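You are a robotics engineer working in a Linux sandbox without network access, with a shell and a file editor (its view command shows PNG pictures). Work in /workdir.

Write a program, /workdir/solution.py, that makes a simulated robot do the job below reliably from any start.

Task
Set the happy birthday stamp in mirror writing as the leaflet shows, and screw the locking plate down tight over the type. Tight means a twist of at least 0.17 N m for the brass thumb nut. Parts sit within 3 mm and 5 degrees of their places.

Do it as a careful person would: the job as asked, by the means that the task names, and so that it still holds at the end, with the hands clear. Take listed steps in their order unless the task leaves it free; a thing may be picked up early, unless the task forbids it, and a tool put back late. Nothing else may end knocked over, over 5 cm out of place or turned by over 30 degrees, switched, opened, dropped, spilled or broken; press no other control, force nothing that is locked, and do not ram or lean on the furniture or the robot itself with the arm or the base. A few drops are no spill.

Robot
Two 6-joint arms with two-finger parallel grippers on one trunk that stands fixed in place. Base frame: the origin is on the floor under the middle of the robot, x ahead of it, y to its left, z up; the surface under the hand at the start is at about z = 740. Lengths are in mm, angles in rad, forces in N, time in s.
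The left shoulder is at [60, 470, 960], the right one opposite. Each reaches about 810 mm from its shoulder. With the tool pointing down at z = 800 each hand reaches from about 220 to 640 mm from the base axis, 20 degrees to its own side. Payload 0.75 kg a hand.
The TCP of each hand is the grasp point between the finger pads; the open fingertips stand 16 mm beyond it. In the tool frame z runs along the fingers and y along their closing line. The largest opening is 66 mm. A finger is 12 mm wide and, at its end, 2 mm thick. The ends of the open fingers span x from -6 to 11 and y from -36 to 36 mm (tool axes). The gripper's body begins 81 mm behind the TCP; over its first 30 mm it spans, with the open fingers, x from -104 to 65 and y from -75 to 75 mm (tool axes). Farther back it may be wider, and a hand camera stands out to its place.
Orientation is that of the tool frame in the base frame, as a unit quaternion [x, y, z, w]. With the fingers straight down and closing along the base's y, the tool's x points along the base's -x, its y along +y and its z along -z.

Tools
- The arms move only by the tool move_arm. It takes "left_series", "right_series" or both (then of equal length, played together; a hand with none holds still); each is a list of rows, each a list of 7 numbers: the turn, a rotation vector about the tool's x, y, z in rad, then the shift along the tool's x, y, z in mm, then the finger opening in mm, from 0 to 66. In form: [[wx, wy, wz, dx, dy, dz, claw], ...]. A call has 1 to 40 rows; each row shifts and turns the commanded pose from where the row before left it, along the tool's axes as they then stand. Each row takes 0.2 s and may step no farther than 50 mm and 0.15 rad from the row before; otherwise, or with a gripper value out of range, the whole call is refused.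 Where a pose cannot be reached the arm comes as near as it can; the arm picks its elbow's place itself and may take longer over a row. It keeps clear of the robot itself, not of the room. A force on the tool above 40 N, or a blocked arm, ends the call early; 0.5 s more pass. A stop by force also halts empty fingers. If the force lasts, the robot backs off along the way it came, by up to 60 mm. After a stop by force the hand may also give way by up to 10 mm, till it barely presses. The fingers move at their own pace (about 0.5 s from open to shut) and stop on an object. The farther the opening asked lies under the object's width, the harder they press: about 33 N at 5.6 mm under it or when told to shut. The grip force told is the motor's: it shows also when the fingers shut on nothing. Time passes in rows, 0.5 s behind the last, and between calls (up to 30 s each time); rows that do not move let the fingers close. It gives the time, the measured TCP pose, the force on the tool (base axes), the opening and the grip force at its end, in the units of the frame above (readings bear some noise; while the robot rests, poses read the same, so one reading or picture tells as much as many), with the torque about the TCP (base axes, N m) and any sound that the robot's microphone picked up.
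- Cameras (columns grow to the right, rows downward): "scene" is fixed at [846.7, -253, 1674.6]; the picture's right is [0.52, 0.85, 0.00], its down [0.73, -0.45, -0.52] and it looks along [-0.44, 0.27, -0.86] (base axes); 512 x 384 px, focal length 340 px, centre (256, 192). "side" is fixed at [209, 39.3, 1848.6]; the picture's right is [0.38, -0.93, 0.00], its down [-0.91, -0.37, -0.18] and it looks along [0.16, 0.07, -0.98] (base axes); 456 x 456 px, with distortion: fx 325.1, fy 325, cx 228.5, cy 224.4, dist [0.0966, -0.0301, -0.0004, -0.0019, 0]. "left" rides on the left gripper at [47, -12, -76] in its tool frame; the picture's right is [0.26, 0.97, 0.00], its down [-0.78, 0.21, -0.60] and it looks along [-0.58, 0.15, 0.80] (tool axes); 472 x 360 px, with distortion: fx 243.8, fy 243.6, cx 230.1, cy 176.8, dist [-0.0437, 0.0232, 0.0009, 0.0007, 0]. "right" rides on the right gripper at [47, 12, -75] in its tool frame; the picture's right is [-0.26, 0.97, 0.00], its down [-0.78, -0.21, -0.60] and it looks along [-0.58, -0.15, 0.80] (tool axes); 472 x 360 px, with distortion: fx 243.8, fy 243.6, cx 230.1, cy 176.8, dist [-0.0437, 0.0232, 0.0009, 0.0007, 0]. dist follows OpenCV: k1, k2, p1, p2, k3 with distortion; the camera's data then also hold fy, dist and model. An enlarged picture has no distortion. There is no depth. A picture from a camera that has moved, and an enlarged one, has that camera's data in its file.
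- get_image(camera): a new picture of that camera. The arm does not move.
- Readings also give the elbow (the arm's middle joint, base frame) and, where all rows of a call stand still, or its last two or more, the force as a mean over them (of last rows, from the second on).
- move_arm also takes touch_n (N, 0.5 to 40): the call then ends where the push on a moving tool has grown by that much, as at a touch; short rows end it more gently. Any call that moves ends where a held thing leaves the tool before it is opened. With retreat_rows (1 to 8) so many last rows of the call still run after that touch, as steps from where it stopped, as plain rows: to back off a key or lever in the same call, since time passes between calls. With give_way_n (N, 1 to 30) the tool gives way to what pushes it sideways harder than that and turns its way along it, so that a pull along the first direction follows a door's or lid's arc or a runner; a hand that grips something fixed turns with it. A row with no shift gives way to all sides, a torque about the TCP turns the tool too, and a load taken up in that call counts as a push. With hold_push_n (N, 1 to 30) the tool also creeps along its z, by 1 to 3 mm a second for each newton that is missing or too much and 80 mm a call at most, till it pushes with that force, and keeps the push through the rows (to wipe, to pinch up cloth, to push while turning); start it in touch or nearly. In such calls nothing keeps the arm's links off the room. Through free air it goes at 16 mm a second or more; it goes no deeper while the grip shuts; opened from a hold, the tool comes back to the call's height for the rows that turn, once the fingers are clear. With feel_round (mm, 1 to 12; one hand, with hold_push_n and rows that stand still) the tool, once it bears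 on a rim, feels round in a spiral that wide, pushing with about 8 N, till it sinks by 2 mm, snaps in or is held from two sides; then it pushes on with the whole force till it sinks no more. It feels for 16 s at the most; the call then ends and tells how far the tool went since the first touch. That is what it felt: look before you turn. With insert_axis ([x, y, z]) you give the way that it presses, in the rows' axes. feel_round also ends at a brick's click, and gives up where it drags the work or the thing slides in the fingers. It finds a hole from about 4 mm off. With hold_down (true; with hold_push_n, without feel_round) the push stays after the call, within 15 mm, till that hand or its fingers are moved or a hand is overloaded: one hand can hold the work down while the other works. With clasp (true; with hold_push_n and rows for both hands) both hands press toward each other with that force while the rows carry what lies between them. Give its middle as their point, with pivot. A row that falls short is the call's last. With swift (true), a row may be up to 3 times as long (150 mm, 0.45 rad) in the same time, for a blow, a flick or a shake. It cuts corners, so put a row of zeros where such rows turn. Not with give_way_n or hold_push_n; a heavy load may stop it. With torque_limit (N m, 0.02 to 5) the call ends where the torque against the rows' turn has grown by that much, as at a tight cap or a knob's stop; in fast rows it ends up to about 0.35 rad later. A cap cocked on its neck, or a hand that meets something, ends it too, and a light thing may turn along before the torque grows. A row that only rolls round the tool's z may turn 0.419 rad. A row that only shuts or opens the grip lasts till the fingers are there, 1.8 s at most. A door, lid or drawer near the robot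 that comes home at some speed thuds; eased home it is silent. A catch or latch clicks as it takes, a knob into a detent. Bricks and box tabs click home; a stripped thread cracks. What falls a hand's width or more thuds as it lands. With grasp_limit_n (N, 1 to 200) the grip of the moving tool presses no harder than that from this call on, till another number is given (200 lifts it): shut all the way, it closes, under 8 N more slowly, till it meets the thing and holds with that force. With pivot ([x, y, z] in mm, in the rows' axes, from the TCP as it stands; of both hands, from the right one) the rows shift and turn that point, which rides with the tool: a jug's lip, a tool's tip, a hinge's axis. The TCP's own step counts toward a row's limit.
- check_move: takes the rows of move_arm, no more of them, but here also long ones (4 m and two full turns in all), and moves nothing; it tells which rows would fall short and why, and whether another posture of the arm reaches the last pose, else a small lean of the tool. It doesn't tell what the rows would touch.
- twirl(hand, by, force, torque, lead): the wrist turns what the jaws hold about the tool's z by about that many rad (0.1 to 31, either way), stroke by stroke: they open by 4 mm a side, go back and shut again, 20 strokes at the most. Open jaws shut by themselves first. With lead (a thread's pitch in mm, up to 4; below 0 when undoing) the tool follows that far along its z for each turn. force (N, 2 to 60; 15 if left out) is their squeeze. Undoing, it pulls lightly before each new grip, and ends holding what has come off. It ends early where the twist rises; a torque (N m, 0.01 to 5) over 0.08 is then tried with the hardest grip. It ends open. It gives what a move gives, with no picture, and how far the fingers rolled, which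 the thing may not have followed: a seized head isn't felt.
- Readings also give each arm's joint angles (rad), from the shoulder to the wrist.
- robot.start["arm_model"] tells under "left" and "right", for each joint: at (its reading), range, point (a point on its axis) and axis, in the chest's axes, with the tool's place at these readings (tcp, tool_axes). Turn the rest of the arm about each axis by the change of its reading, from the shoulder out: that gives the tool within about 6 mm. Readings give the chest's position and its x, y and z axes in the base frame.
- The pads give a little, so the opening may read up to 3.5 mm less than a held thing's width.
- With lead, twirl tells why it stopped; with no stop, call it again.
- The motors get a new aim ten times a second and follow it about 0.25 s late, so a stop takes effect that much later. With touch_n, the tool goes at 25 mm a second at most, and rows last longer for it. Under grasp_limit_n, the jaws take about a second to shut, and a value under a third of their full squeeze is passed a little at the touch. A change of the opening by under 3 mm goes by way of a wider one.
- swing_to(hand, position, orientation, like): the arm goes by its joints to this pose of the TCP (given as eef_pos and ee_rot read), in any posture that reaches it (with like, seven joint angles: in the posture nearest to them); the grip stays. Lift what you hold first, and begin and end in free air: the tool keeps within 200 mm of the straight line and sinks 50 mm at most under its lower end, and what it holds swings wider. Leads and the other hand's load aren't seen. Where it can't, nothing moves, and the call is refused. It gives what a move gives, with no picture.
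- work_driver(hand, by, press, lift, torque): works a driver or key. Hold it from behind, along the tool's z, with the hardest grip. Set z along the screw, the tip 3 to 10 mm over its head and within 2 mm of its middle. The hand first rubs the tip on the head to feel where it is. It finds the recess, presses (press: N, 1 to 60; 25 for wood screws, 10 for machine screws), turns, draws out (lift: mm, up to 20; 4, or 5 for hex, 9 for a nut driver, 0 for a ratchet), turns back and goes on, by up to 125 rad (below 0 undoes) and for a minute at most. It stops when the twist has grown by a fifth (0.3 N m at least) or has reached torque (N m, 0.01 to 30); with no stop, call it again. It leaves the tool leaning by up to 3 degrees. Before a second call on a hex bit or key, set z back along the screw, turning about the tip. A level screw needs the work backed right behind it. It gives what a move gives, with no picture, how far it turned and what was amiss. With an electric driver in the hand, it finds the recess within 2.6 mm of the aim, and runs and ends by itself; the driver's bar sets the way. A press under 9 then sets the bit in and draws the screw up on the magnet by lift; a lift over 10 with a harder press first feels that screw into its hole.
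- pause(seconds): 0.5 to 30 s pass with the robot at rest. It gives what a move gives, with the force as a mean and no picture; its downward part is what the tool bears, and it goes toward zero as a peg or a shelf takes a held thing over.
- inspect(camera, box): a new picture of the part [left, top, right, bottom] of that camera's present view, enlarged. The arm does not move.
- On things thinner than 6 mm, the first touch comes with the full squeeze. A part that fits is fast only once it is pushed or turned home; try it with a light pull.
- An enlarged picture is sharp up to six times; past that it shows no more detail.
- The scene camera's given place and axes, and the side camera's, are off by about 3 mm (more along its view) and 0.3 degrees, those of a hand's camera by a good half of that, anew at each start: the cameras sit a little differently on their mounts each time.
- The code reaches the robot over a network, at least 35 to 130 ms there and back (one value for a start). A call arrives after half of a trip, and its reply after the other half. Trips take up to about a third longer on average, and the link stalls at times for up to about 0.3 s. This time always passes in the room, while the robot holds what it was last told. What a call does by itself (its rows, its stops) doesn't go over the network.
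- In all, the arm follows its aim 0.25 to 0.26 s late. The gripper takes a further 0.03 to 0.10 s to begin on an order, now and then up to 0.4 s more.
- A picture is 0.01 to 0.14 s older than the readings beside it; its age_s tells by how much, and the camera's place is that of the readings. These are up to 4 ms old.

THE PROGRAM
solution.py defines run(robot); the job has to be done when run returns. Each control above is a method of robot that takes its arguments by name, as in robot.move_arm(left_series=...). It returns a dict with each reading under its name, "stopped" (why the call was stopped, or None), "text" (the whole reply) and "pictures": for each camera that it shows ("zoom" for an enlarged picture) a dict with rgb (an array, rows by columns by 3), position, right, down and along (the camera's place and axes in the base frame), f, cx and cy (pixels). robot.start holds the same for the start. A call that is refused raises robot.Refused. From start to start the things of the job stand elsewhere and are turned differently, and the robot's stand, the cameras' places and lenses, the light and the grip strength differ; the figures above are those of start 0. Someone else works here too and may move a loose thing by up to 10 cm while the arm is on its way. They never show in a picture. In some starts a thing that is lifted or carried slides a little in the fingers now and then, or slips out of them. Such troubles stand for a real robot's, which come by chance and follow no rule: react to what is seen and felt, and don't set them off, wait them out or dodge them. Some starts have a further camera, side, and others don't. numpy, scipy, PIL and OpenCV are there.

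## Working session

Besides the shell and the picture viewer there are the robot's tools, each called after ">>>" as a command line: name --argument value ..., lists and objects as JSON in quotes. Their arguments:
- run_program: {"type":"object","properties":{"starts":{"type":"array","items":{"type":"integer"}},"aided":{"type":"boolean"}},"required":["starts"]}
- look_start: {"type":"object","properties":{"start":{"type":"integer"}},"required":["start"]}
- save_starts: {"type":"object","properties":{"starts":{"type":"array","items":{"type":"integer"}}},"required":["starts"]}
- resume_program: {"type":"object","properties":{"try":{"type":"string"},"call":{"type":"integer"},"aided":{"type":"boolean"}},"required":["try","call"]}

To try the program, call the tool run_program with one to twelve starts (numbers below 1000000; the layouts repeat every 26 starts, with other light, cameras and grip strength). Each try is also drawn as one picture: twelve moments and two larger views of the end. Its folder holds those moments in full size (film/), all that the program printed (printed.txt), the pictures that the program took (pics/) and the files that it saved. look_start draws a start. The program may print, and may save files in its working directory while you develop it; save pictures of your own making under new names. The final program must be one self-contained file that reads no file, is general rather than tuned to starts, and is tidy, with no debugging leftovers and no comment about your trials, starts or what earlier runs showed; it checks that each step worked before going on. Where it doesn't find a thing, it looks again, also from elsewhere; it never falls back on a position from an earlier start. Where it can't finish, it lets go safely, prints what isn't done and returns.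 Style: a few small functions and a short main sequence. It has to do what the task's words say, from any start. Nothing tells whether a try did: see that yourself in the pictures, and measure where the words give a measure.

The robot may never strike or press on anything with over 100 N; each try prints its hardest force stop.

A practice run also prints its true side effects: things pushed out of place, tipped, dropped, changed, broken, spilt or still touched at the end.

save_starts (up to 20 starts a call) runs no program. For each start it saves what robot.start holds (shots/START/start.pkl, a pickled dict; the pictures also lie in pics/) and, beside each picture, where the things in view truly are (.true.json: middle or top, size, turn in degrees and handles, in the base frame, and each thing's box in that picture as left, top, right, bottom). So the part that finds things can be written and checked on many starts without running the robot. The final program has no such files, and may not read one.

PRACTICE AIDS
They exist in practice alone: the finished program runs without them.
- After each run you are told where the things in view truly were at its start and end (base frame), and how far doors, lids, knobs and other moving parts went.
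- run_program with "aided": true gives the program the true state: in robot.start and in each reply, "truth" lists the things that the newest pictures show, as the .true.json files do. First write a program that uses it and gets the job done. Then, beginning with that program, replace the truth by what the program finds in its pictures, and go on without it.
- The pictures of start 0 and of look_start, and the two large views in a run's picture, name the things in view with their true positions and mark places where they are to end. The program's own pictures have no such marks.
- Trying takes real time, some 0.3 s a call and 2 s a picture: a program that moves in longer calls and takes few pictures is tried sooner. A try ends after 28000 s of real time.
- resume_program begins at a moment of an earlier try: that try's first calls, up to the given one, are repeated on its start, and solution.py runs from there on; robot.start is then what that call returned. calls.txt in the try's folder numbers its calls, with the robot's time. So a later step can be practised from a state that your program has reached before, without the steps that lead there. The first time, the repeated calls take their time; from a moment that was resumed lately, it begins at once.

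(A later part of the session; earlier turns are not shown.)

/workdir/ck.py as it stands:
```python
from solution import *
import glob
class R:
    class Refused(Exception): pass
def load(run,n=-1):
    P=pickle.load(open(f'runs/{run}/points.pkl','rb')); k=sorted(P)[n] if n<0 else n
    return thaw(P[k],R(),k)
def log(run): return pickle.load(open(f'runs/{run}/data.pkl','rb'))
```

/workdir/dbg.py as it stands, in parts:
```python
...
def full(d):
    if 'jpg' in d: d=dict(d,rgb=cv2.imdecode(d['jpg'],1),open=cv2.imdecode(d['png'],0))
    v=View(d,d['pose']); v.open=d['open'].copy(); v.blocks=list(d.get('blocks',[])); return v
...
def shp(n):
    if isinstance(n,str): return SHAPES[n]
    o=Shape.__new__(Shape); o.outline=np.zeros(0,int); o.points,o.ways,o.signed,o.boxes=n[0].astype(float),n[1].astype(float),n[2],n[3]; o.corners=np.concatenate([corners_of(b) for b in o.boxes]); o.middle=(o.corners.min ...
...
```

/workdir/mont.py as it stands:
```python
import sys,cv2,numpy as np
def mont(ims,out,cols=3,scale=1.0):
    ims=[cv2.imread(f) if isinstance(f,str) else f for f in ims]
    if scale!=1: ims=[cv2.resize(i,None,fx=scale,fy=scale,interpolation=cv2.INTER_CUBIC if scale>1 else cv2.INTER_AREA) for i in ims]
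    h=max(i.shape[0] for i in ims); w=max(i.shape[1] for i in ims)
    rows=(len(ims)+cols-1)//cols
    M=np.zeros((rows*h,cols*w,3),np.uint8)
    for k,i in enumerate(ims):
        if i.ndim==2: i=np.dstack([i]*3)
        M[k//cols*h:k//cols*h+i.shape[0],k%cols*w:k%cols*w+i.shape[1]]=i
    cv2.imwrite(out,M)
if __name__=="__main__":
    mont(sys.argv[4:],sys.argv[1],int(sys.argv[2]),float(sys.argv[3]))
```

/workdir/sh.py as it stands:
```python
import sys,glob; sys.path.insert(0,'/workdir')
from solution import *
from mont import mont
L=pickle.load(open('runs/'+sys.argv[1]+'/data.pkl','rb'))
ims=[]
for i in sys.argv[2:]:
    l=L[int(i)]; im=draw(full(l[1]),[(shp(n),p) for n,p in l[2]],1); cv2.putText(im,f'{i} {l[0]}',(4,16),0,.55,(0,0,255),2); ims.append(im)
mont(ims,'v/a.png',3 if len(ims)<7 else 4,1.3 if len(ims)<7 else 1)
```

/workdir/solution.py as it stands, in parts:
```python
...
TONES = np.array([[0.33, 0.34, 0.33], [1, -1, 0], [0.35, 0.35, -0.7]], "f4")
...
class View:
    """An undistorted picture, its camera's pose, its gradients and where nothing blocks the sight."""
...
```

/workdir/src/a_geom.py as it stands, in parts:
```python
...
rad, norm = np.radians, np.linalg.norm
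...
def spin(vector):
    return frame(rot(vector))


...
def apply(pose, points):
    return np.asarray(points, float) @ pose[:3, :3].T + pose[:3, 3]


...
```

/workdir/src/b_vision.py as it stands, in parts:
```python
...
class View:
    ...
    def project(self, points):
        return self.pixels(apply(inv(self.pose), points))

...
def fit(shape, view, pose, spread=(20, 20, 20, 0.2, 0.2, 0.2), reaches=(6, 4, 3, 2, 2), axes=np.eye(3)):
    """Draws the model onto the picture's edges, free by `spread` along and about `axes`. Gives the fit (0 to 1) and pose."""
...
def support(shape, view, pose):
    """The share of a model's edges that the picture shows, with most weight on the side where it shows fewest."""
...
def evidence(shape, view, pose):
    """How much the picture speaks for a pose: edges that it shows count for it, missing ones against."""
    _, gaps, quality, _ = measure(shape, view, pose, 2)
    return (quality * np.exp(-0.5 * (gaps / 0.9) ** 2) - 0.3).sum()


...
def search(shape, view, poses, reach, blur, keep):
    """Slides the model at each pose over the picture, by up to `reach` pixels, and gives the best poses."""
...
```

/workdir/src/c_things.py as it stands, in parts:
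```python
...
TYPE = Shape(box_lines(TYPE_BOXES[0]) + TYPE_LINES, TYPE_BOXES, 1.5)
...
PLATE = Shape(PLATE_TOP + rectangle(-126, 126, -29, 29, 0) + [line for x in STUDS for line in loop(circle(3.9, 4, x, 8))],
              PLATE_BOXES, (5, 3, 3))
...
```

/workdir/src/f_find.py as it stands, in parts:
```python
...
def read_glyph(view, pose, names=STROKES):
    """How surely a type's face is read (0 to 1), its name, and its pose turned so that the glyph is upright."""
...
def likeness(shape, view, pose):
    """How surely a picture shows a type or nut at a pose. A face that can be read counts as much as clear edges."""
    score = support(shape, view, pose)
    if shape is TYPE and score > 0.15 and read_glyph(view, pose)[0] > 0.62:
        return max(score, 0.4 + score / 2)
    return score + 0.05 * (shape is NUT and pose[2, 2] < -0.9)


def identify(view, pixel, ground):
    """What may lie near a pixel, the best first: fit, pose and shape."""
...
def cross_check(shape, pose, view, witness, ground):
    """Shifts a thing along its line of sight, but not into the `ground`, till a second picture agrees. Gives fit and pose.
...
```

View /workdir/v/b.png

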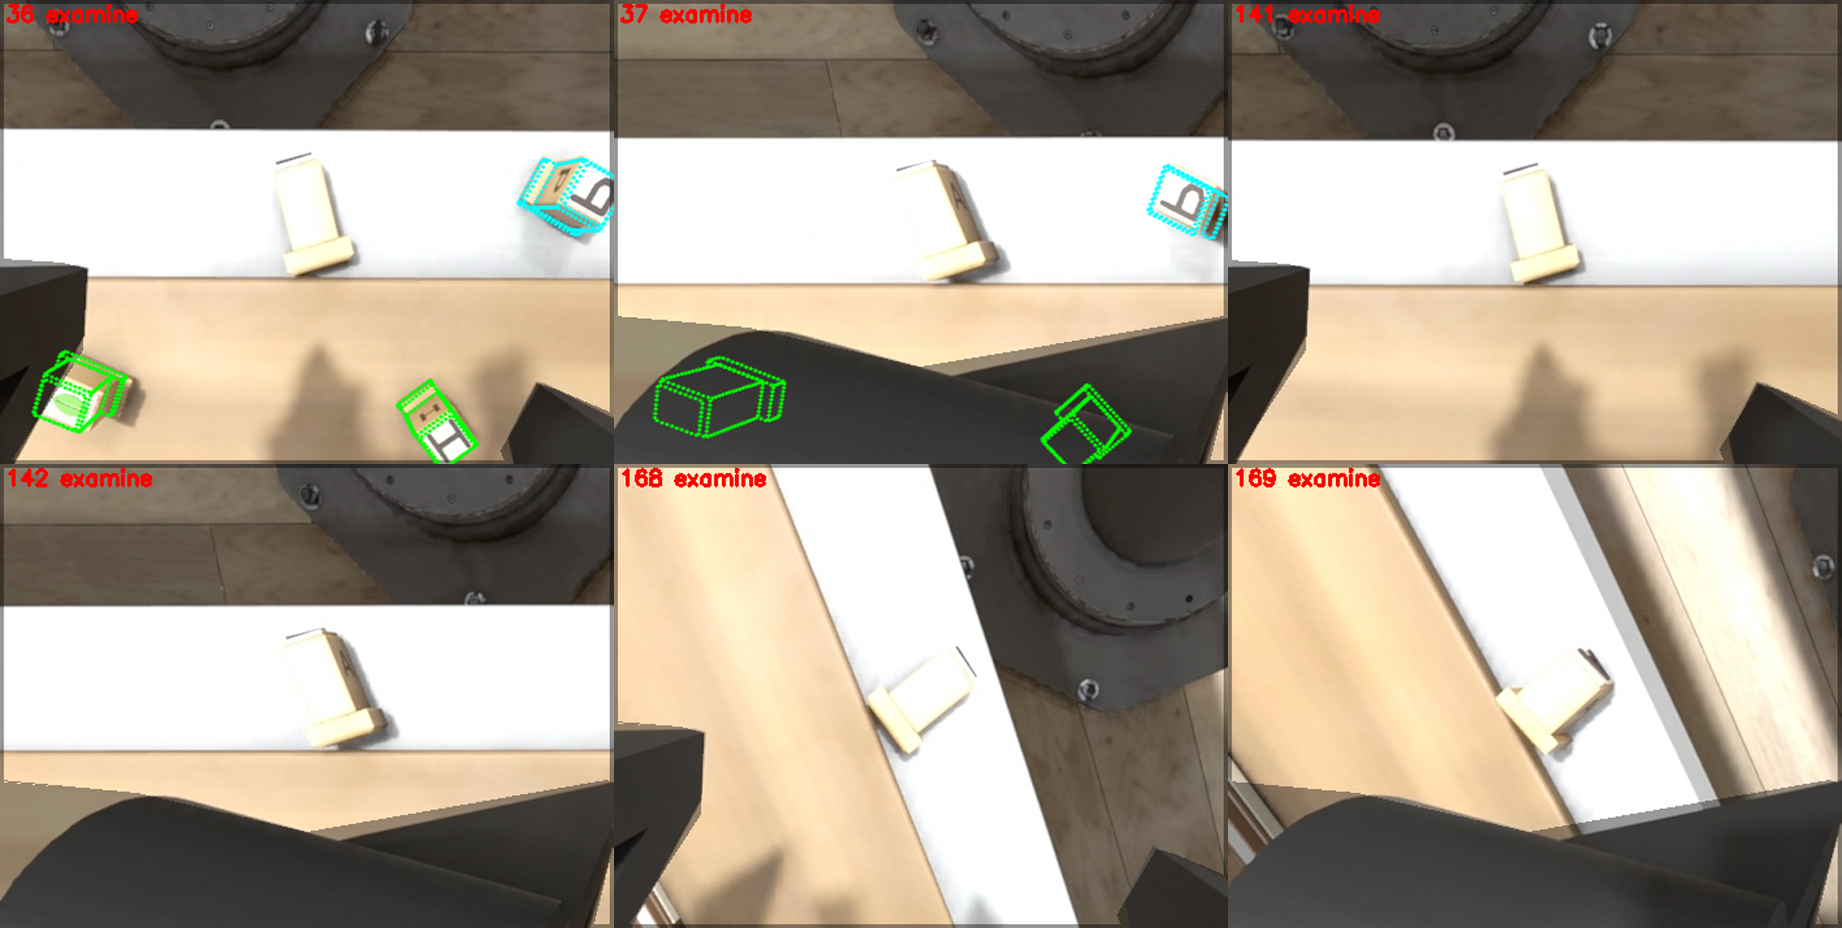

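```bash
cd /workdir; python sh.py 040_start32 128 136 137 139 140 143; cat > an60.py <<'E'
from ck import *
L=log('040_start32')
for i in (128,136,137,139,140,143):
    l=L[i]; v=full(l[1]); p=l[2][0][1]
    q=fit(TYPE,v,p@spin(Z*np.pi/2),(8,8,6,.04,.04,.1))[1]
    print(i,l[0],support(TYPE,v,p),support(TYPE,v,q),evidence(TYPE,v,p),evidence(TYPE,v,q),[ (round(float(r[0]),2),r[1],round(r[2][:3,0]@p[:3,0],1)) for r in (read_glyph(v,p),read_glyph(v,q))])
L=log('040_start55'); b=load('040_start55')
for i in (36,141,168):
    v,w=full(L[i][1]),full(L[i+1][1]); pt=np.array([304,105,759.])
    for s,p,h in identify(v,v.project(pt),740)[:4]:
        c=cross_check(h,p,v,w,b.ground)
        print(i,round(s,2),SNAME[h],np.degrees(np.arccos(p[2,2])).round(),apply(p,h.middle).round(),'ev',round(evidence(h,v,p)),'fit',round(fit(h,v,p,(1,1,1,.01,.01,.01),(2,))[0],2),'cc',round(c[0],2))
    print(v.rgb[100:140:6,230:240:9].reshape(7,-1))
E
python an60.py
```

```text
128 hover 0.29448343416130834 0.3923992448815945 14.987786681903735 41.781357064169384 [(0.92, 'I', np.float64(0.0)), (0.93, 'I', np.float64(-0.0))]
136 hover 0.29985464212029445 0.42870915367324214 11.42284093236689 42.13080987154799 [(0.95, 'I', np.float64(0.0)), (0.94, 'I', np.float64(-0.0))]
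137 hover 0.3429186138786535 0.2559106415020437 18.522876867039543 33.077991739087125 [(0.92, 'I', np.float64(0.0)), (0.91, 'I', np.float64(-0.0))]
139 hover 0.3208181517406351 0.41863862591727485 14.186351731512392 38.87097669172475 [(0.95, 'I', np.float64(0.0)), (0.95, 'I', np.float64(-0.0))]
140 hover 0.2687169385237728 0.27096903373592235 13.901681467871285 35.08609139943303 [(0.91, 'I', np.float64(0.0)), (0.91, 'I', np.float64(-0.0))]
143 hover 0.2945586347597178 0.29602833544571294 16.0427507989218 35.736778220100234 [(0.91, 'I', np.float64(0.0)), (0.89, 'I', np.float64(-0.0))]
36 0.47 TYPE 178.0 [303. 105. 756.] ev 17 fit 0.6 cc 0.18
36 0.47 TYPE 90.0 [305. 106. 750.] ev 26 fit 0.54 cc 0.3
36 0.47 TYPE 178.0 [303. 105. 756.] ev 17 fit 0.6 cc 0.18
36 0.39 NUT 90.0 [302. 105. 758.] ev 8 fit 0.42 cc 0.16
[[175 177 177 178 180 180]
 [255 255 255 254 254 254]
 [254 254 254 253 255 255]
 [255 255 254 197 198 196]
 [255 255 244 255 254 206]
 [255 255 250 255 255 247]
 [254 254 254 255 255 250]]
141 0.53 TYPE 90.0 [305. 105. 750.] ev 32 fit 0.6 cc 0.35
141 0.39 TYPE 99.0 [306. 106. 756.] ev 20 fit 0.52 cc 0.22
141 0.38 TYPE 97.0 [306. 106. 752.] ev 19 fit 0.53 cc 0.2
141 0.2 TYPE 1.0 [307. 105. 755.] ev 7 fit 0.38 cc 0.14
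[[ 34  31  27  32  24  17]
 [ 33  31  30  43  35  28]
 [253 253 253 254 254 254]
 [255 255 255 255 255 255]
 [254 254 254 255 254 254]
 [255 255 255 254 243 215]
 [255 254 226 254 255 232]]
168 0.44 TYPE 90.0 [305. 106. 751.] ev 24 fit 0.53 cc 0.34
168 0.43 TYPE 90.0 [305. 106. 751.] ev 24 fit 0.52 cc 0.34
168 0.39 TYPE 82.0 [305. 106. 752.] ev 26 fit 0.49 cc 0.3
168 0.38 TYPE 178.0 [303. 105. 757.] ev 21 fit 0.53 cc 0.21
[[255 255 255 254 254 254]
 [254 254 254 254 254 254]
 [254 254 254 255 255 255]
 [255 255 255 255 255 255]
 [255 255 255 255 255 255]
 [254 254 254 255 255 255]
 [255 255 255 254 254 254]]
```

View /workdir/v/a.png

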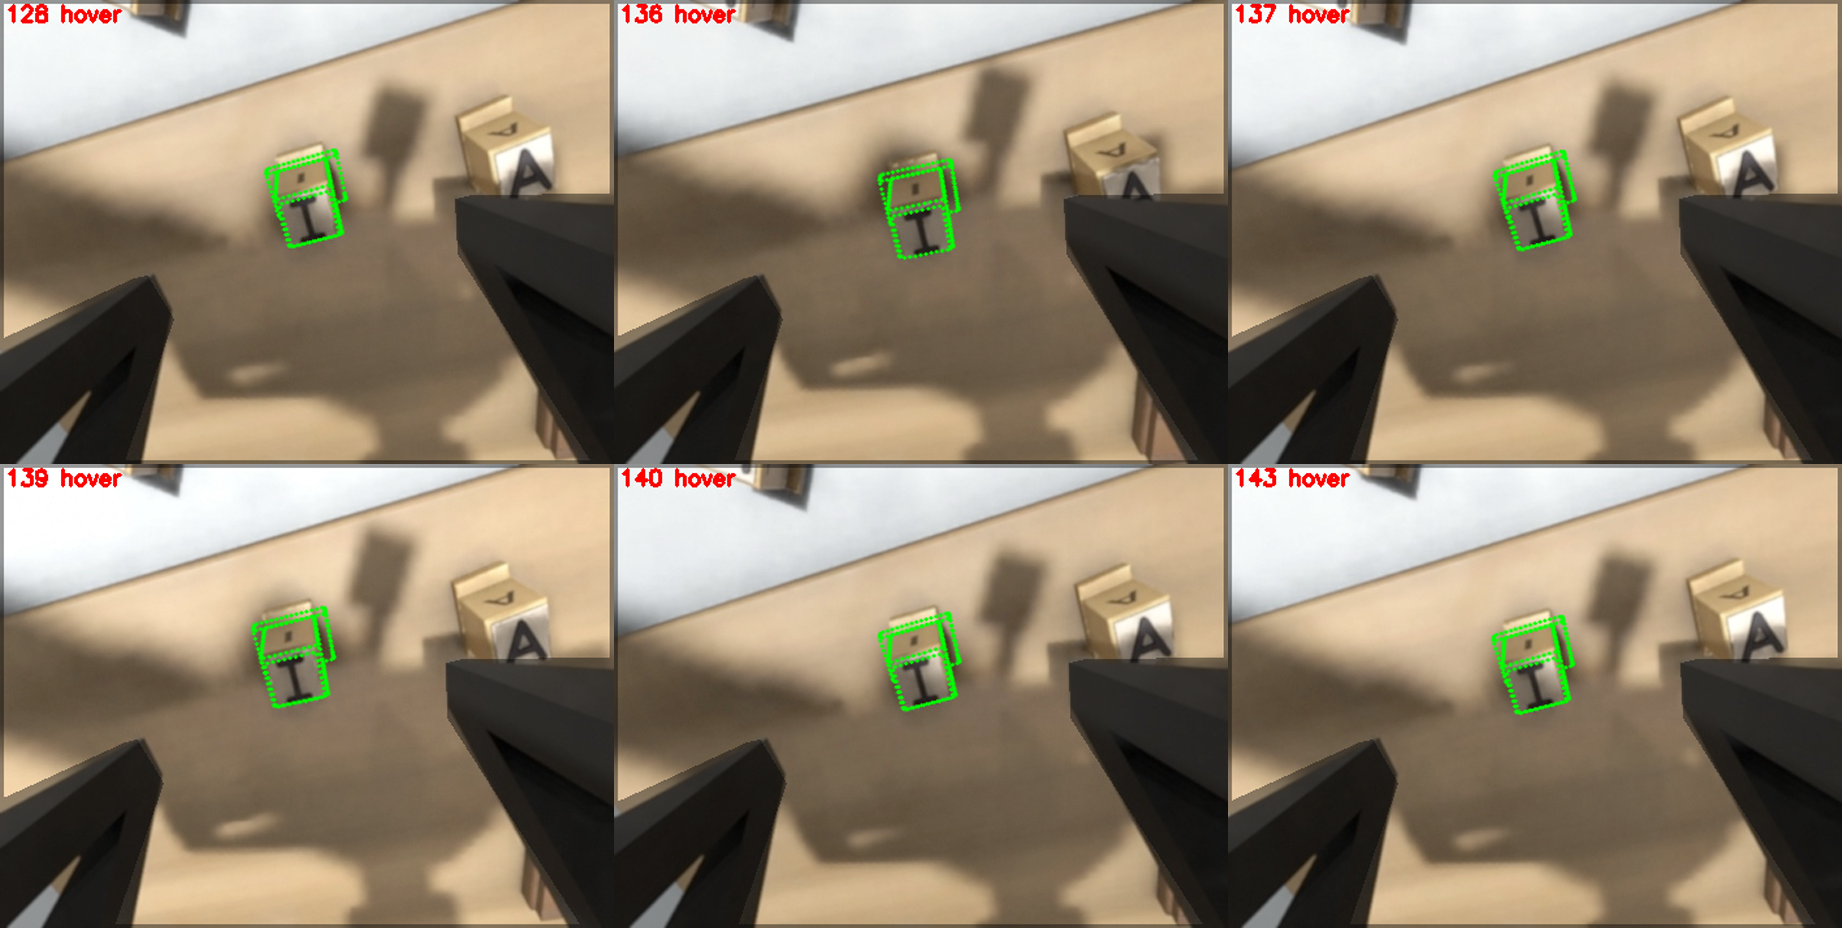

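```bash
cd /workdir; cat an53.py; cat > an61.py <<'E'
from ck import *
import solution
def boosted(gain,lo):
    def init(self, picture, pose):
        self.rgb, self.pose, self.focal = picture["rgb"], pose, picture["f"]
        self.centre = np.array([picture["cx"], picture["cy"]])
        self.size = np.array(self.rgb.shape[1::-1])
        rgb=self.rgb.astype("f4")
        tone = (rgb+gain*np.maximum(rgb-lo,0)) @ TONES.T
        level = cv2.GaussianBlur(tone[..., 0], (0, 0), 3)[..., None] + 12
        self.gx, self.gy = (cv2.Scharr(tone, -1, *d, scale=1 / 32) / level for d in ((1, 0), (0, 1)))
        self.open = np.pad(np.ones(self.size[::-1] - 6, "u1"), 3)
        self.fields, self.blocks = {}, []
    View.__init__=init
if __name__=='__main__':
  L=log('040_start55'); b=load('040_start55')
  for gain,lo in((0,0),(2,230),(3,240),(1.5,215)):
    boosted(gain,lo); out=[]
    for i in (36,141,168):
        v,w=full(L[i][1]),full(L[i+1][1]); pt=np.array([304,105,759.])
        for s,p,h in identify(v,v.project(pt),740)[:2]:
            out.append(f"{s:.2f} {SNAME[h][0]}{np.degrees(np.arccos(p[2,2])):.0f} cc{cross_check(h,p,v,w,b.ground)[0]:.2f}")
    print(gain,lo,out)
E
python an61.py
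```

```text
from ck import *
import re,sys
src=open('/tmp/f_old.py').read(); ns=dict(globals()); exec(src[src.index('def cross_check'):],ns); old=ns['cross_check']
for run in sys.argv[1:]:
    L=log(run); P=pickle.load(open(f'runs/{run}/points.pkl','rb'))
    n=0
    for line in open(f'runs/{run}/log.txt'):
        m=re.match(r'\[(\d+) t\d+ c(\d+)\]   witness(.*)\[(.*)\]',line)
        if not m or not m[3].strip(): continue
        n+=1
        if n>22: break
        i,c=int(m[1]),int(m[2]); pt=np.array(m[4].split(),float)
        ks=[k for k in sorted(P) if k<=c] or [min(P)]
        b=thaw(P[ks[-1]],R(),0)
        v,w=full(L[i][1]),full(L[i+1][1])
        u=View(dict(rgb=v.rgb,f=v.focal,cx=v.centre[0],cy=v.centre[1]),v.pose); u.blocks=v.blocks; v=u
        if v.blocks: b.holder=v.blocks[0][0]
        pix=v.project(pt)
        found=[(s,p,h) for s,p,h in identify(v,pix,b.ground(pt))[:6] if s>.25]
        out=[]
        for f in (old,cross_check):
            r=[(*f(h,p,v,w,b.ground),h) for _,p,h in found]
            r=sorted([x for x in r if x[0]],key=lambda x:-x[0])[:3]
            out.append(' '.join(f"{s:.2f}{'N' if h is NUT else 'T'}{np.degrees(np.arccos(p[2,2])):.0f}{'' if b.is_solid(v,h,p) else 'x'}" for s,p,h in r))
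        print(run[-7:],i,pt.astype(int)[:2],'H' if b.ground(pt)>BOARD else '-', f'{out[0]:36s}|',out[1],apply(r[0][1],r[0][2].middle).round() if r else '',flush=True)
0 0 ['0.47 T178 cc0.18', '0.47 T90 cc0.30', '0.53 T90 cc0.35', '0.39 T99 cc0.22', '0.44 T90 cc0.34', '0.43 T90 cc0.34']
2 230 ['0.56 T90 cc0.33', '0.53 T97 cc0.36', '0.61 T91 cc0.39', '0.52 T96 cc0.43', '0.47 T178 cc0.18', '0.46 T90 cc0.38']
3 240 ['0.57 T90 cc0.35', '0.55 T98 cc0.33', '0.61 T90 cc0.40', '0.40 T97 cc0.41', '0.51 T90 cc0.38', '0.49 T106 cc0.45']
1.5 215 ['0.54 T90 cc0.32', '0.41 T99 cc0.21', '0.61 T90 cc0.35', '0.44 T97 cc0.30', '0.50 T90 cc0.37', '0.49 T90 cc0.37']
```

```bash
cd /workdir; cat > an62.py <<'E'
from an61 import *
cv2.setNumThreads(1)
rows=[]
for r in sorted(glob.glob('runs/040_*')):
    L=log(r[5:])
    for l in [l for l in L if l[0] in('hover','sight','nut','cal')][::3]:
        out=[]
        for g in (0,3):
            boosted(g,240); v=full(l[1]); n,p=l[2][-1]
            if p is None or (v.rgb.min(2)>245).mean()<0.01: break
            h=shp(n); s,q=fit(h,v,p,(2,2,2,.02,.02,.02),(3,2,2)); out.append((likeness(h,v,q) if l[0]=='hover' and h is not PLATE else s,q,v))
        else:
            near=apply(p,h.middle); d=apply(out[1][1],h.middle)-apply(out[0][1],h.middle)
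            rows.append((l[0],out[0][0],out[1][0],norm(d[:2]),abs(d[2])))
for tag in('hover','sight','nut','cal'):
    A=np.array([r[1:] for r in rows if r[0]==tag]); print(tag,len(A),'score',A[:,:2].mean(0),'change pct',np.percentile(A[:,1]-A[:,0],[1,10,50,90,99]).round(3),'xy',np.percentile(A[:,2],[50,90,99]),'z',np.percentile(A[:,3],[50,90,99]))
E
time python an62.py
```

```text
hover 32 score [0.63 0.63] change pct [-0.01 -0.    0.    0.    0.02] xy [0.01 0.14 0.21] z [0.01 0.15 0.52]
sight 98 score [0.63 0.64] change pct [-0.01 -0.01  0.    0.02  0.03] xy [0.01 0.04 0.07] z [0.01 0.06 0.11]
nut 73 score [0.53 0.53] change pct [-0.02 -0.    0.    0.01  0.02] xy [0.03 0.07 0.12] z [0.05 0.12 0.26]
cal 22 score [0.77 0.78] change pct [-0.    0.    0.01  0.02  0.02] xy [0.01 0.03 0.03] z [0.02 0.05 0.08]
real	0m33.771s
user	0m32.055s
sys	0m1.795s
```

```bash
cd /workdir; cat > an63.py <<'E'
import re,glob
for r in sorted(glob.glob('runs/039_*')+glob.glob('runs/040_*')):
    s=''
    for l in open(r+'/log.txt'):
        m=re.search(r'twist (\w)\w+ (\d+) (\S+) (\S+) (\S+) (\S+) (\w+)',l)
        if m:
            if m[2]=='0': s+=' '+m[1].upper()
            s+=('%d'%min(9,float(m[5])*10) if m[7]=='True' else '.')+('!' if float(m[4])<21 else "'" if float(m[4])<22.8 else '')
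        m=re.search(r'probe (\w)\w+ (.*)',l)
        if m: s+=' '+m[1]+str(max(eval(m[2])))
    print(r[5:],s[:170])
E
python an63.py
```

```text
039_start14  R4 L...3 R0 L5 R0 L1 R0 L2 r31 l20
039_start2  R8 L...9 R9! L.6
039_start27 
039_start29  R1 L..9 R1 L1 R1 L1 r35 l33
039_start36  R..4' L2 R1 L2 R1 r31 l22
039_start37  R.7 L3 R1 L0 R1 r36 l38
039_start38  R.............. L6 R..........2 L0 R2 L0 R1 r31 l29
039_start39 
039_start41  R...2 L3 R2 L3 R4 r28 l32
039_start43  R1 L..9 R1 L2 R1 L2 r36 l33
039_start44  R1 L...9 R1 L0 R1 L1 r35 l29
039_start5  R0 L...4 R0 L1 R0 L1 r32 l24
040_start18  R0 L..6 R2 L3 R2 L2 r29 l25
040_start2  R.8 L2 R3 L......'6!9' R2 L1 R7' L6!.'6!.!.1 R7 L5' R5' L.!7!7!7!1 R4 L9' R0
040_start27  R3 L...6 R3 L.'2 R9' L9' R7 L0 R0 L5' R0 L1 R0 L1 r30 l33
040_start30  R.1 L1 R1 L1 R1 r36 l33
040_start32  R1 L...7 R2 L1 R1 L1 r35 l25
040_start33  R0 L..9 R0 L2 R0 L2 r40 l29
040_start34  R1 L...4 R1 L5 R1 L3 R1 L3 r33 l29
040_start39  R0 L...2 R1 L2 R1 L3 r36 l31
040_start41  R.....9 L3 R3 L3 R3 r25 l27
040_start45  R2 L...9 R2 L9 R2 L0 R2 L1 r24 l34
040_start55 
040_start62  R0 L..9 R1 L2 R1 L4 r43 l31
```

```bash
cd /workdir; for r in runs/040_*; do echo -n "$r "; sed -n '/stud left/,$p' $r/log.txt | sed -n '/CHECKPOINT/,$p' >/dev/null; awk '/stud right/{a=$0} /stud left/{b=$0; f=1; next} f&&/  nut /{print; f=0}' $r/log.txt | tail -1 | sed -E 's/ +/ /g; s/.*\] \[/[/'; done; grep -h "stud \|settle" runs/040_start2/log.txt | sed -n '/t129/,/t131/p' | head; grep -c "" runs/040_*/log.txt | tr '\n' ' '; grep -h "GONE\|missed\|locate\|stopped stopped" runs/040_start{39,27,41,30,34,45,32,33,18,62}/log.txt | grep -v "torque grew" | cut -c1-150
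```

```text
runs/040_start18 [ 2.32 1.92 16.81]
runs/040_start2 [11.75 3.83 20.17]
runs/040_start27 [ 7.91 3.16 13.52]
runs/040_start30 [ 0.42 1.38 18.41]
runs/040_start32 [ 0.59 2.88 17.37]
runs/040_start33 [ 0.71 1.9 16.42]
runs/040_start34 [ 1.18 0.15 19.58]
runs/040_start39 [-0.29 1.86 18.42]
runs/040_start41 [-5.31 0.64 15.7 ]
runs/040_start45 [ 1.68 3.77 16.27]
runs/040_start55 runs/040_start62 [ 0.56 2.54 18.34]
[212 t1298 c638]   settle [-0.27  0.76 -1.78]
[212 t1299 c639]   stud right 23.40 2.47 120
[212 t1304 c642]   settle [-0.93 -0.22 -1.44]
[212 t1306 c643]   stud left 23.50 -2.14 360
[213 t1312 c648]   settle [-0.53  0.26 -1.6 ]
runs/040_start18/log.txt:651 runs/040_start2/log.txt:757 runs/040_start27/log.txt:607 runs/040_start30/log.txt:536 runs/040_start32/log.txt:809 runs/040_start33/log.txt:549 runs/040_start34/log.txt:528 runs/040_start39/log.txt:510 runs/040_start41/log.txt:560 runs/040_start45/log.txt:549 runs/040_start55/log.txt:983 runs/040_start62/log.txt:519 [152 t932 c424]   GONE 0.10
[171 t1071 c489] locate holder 0.70 [441.98  96.39 750.07  -0.05   0.02  74.31]
[43 t274 c105]   GONE 0.10
[89 t516 c244] stopped stopped in row 18 (left hand): the held thing left the tool; the commanded pose is now the measured one
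[89 t517 c247]   GONE 0.20
[212 t1206 c680] stopped stopped in row 13 (right hand): the held thing left the tool; the commanded pose is now the measured one
[212 t1208 c683]   GONE 0.10
[299 t1861 c984]   GONE 0.20
```

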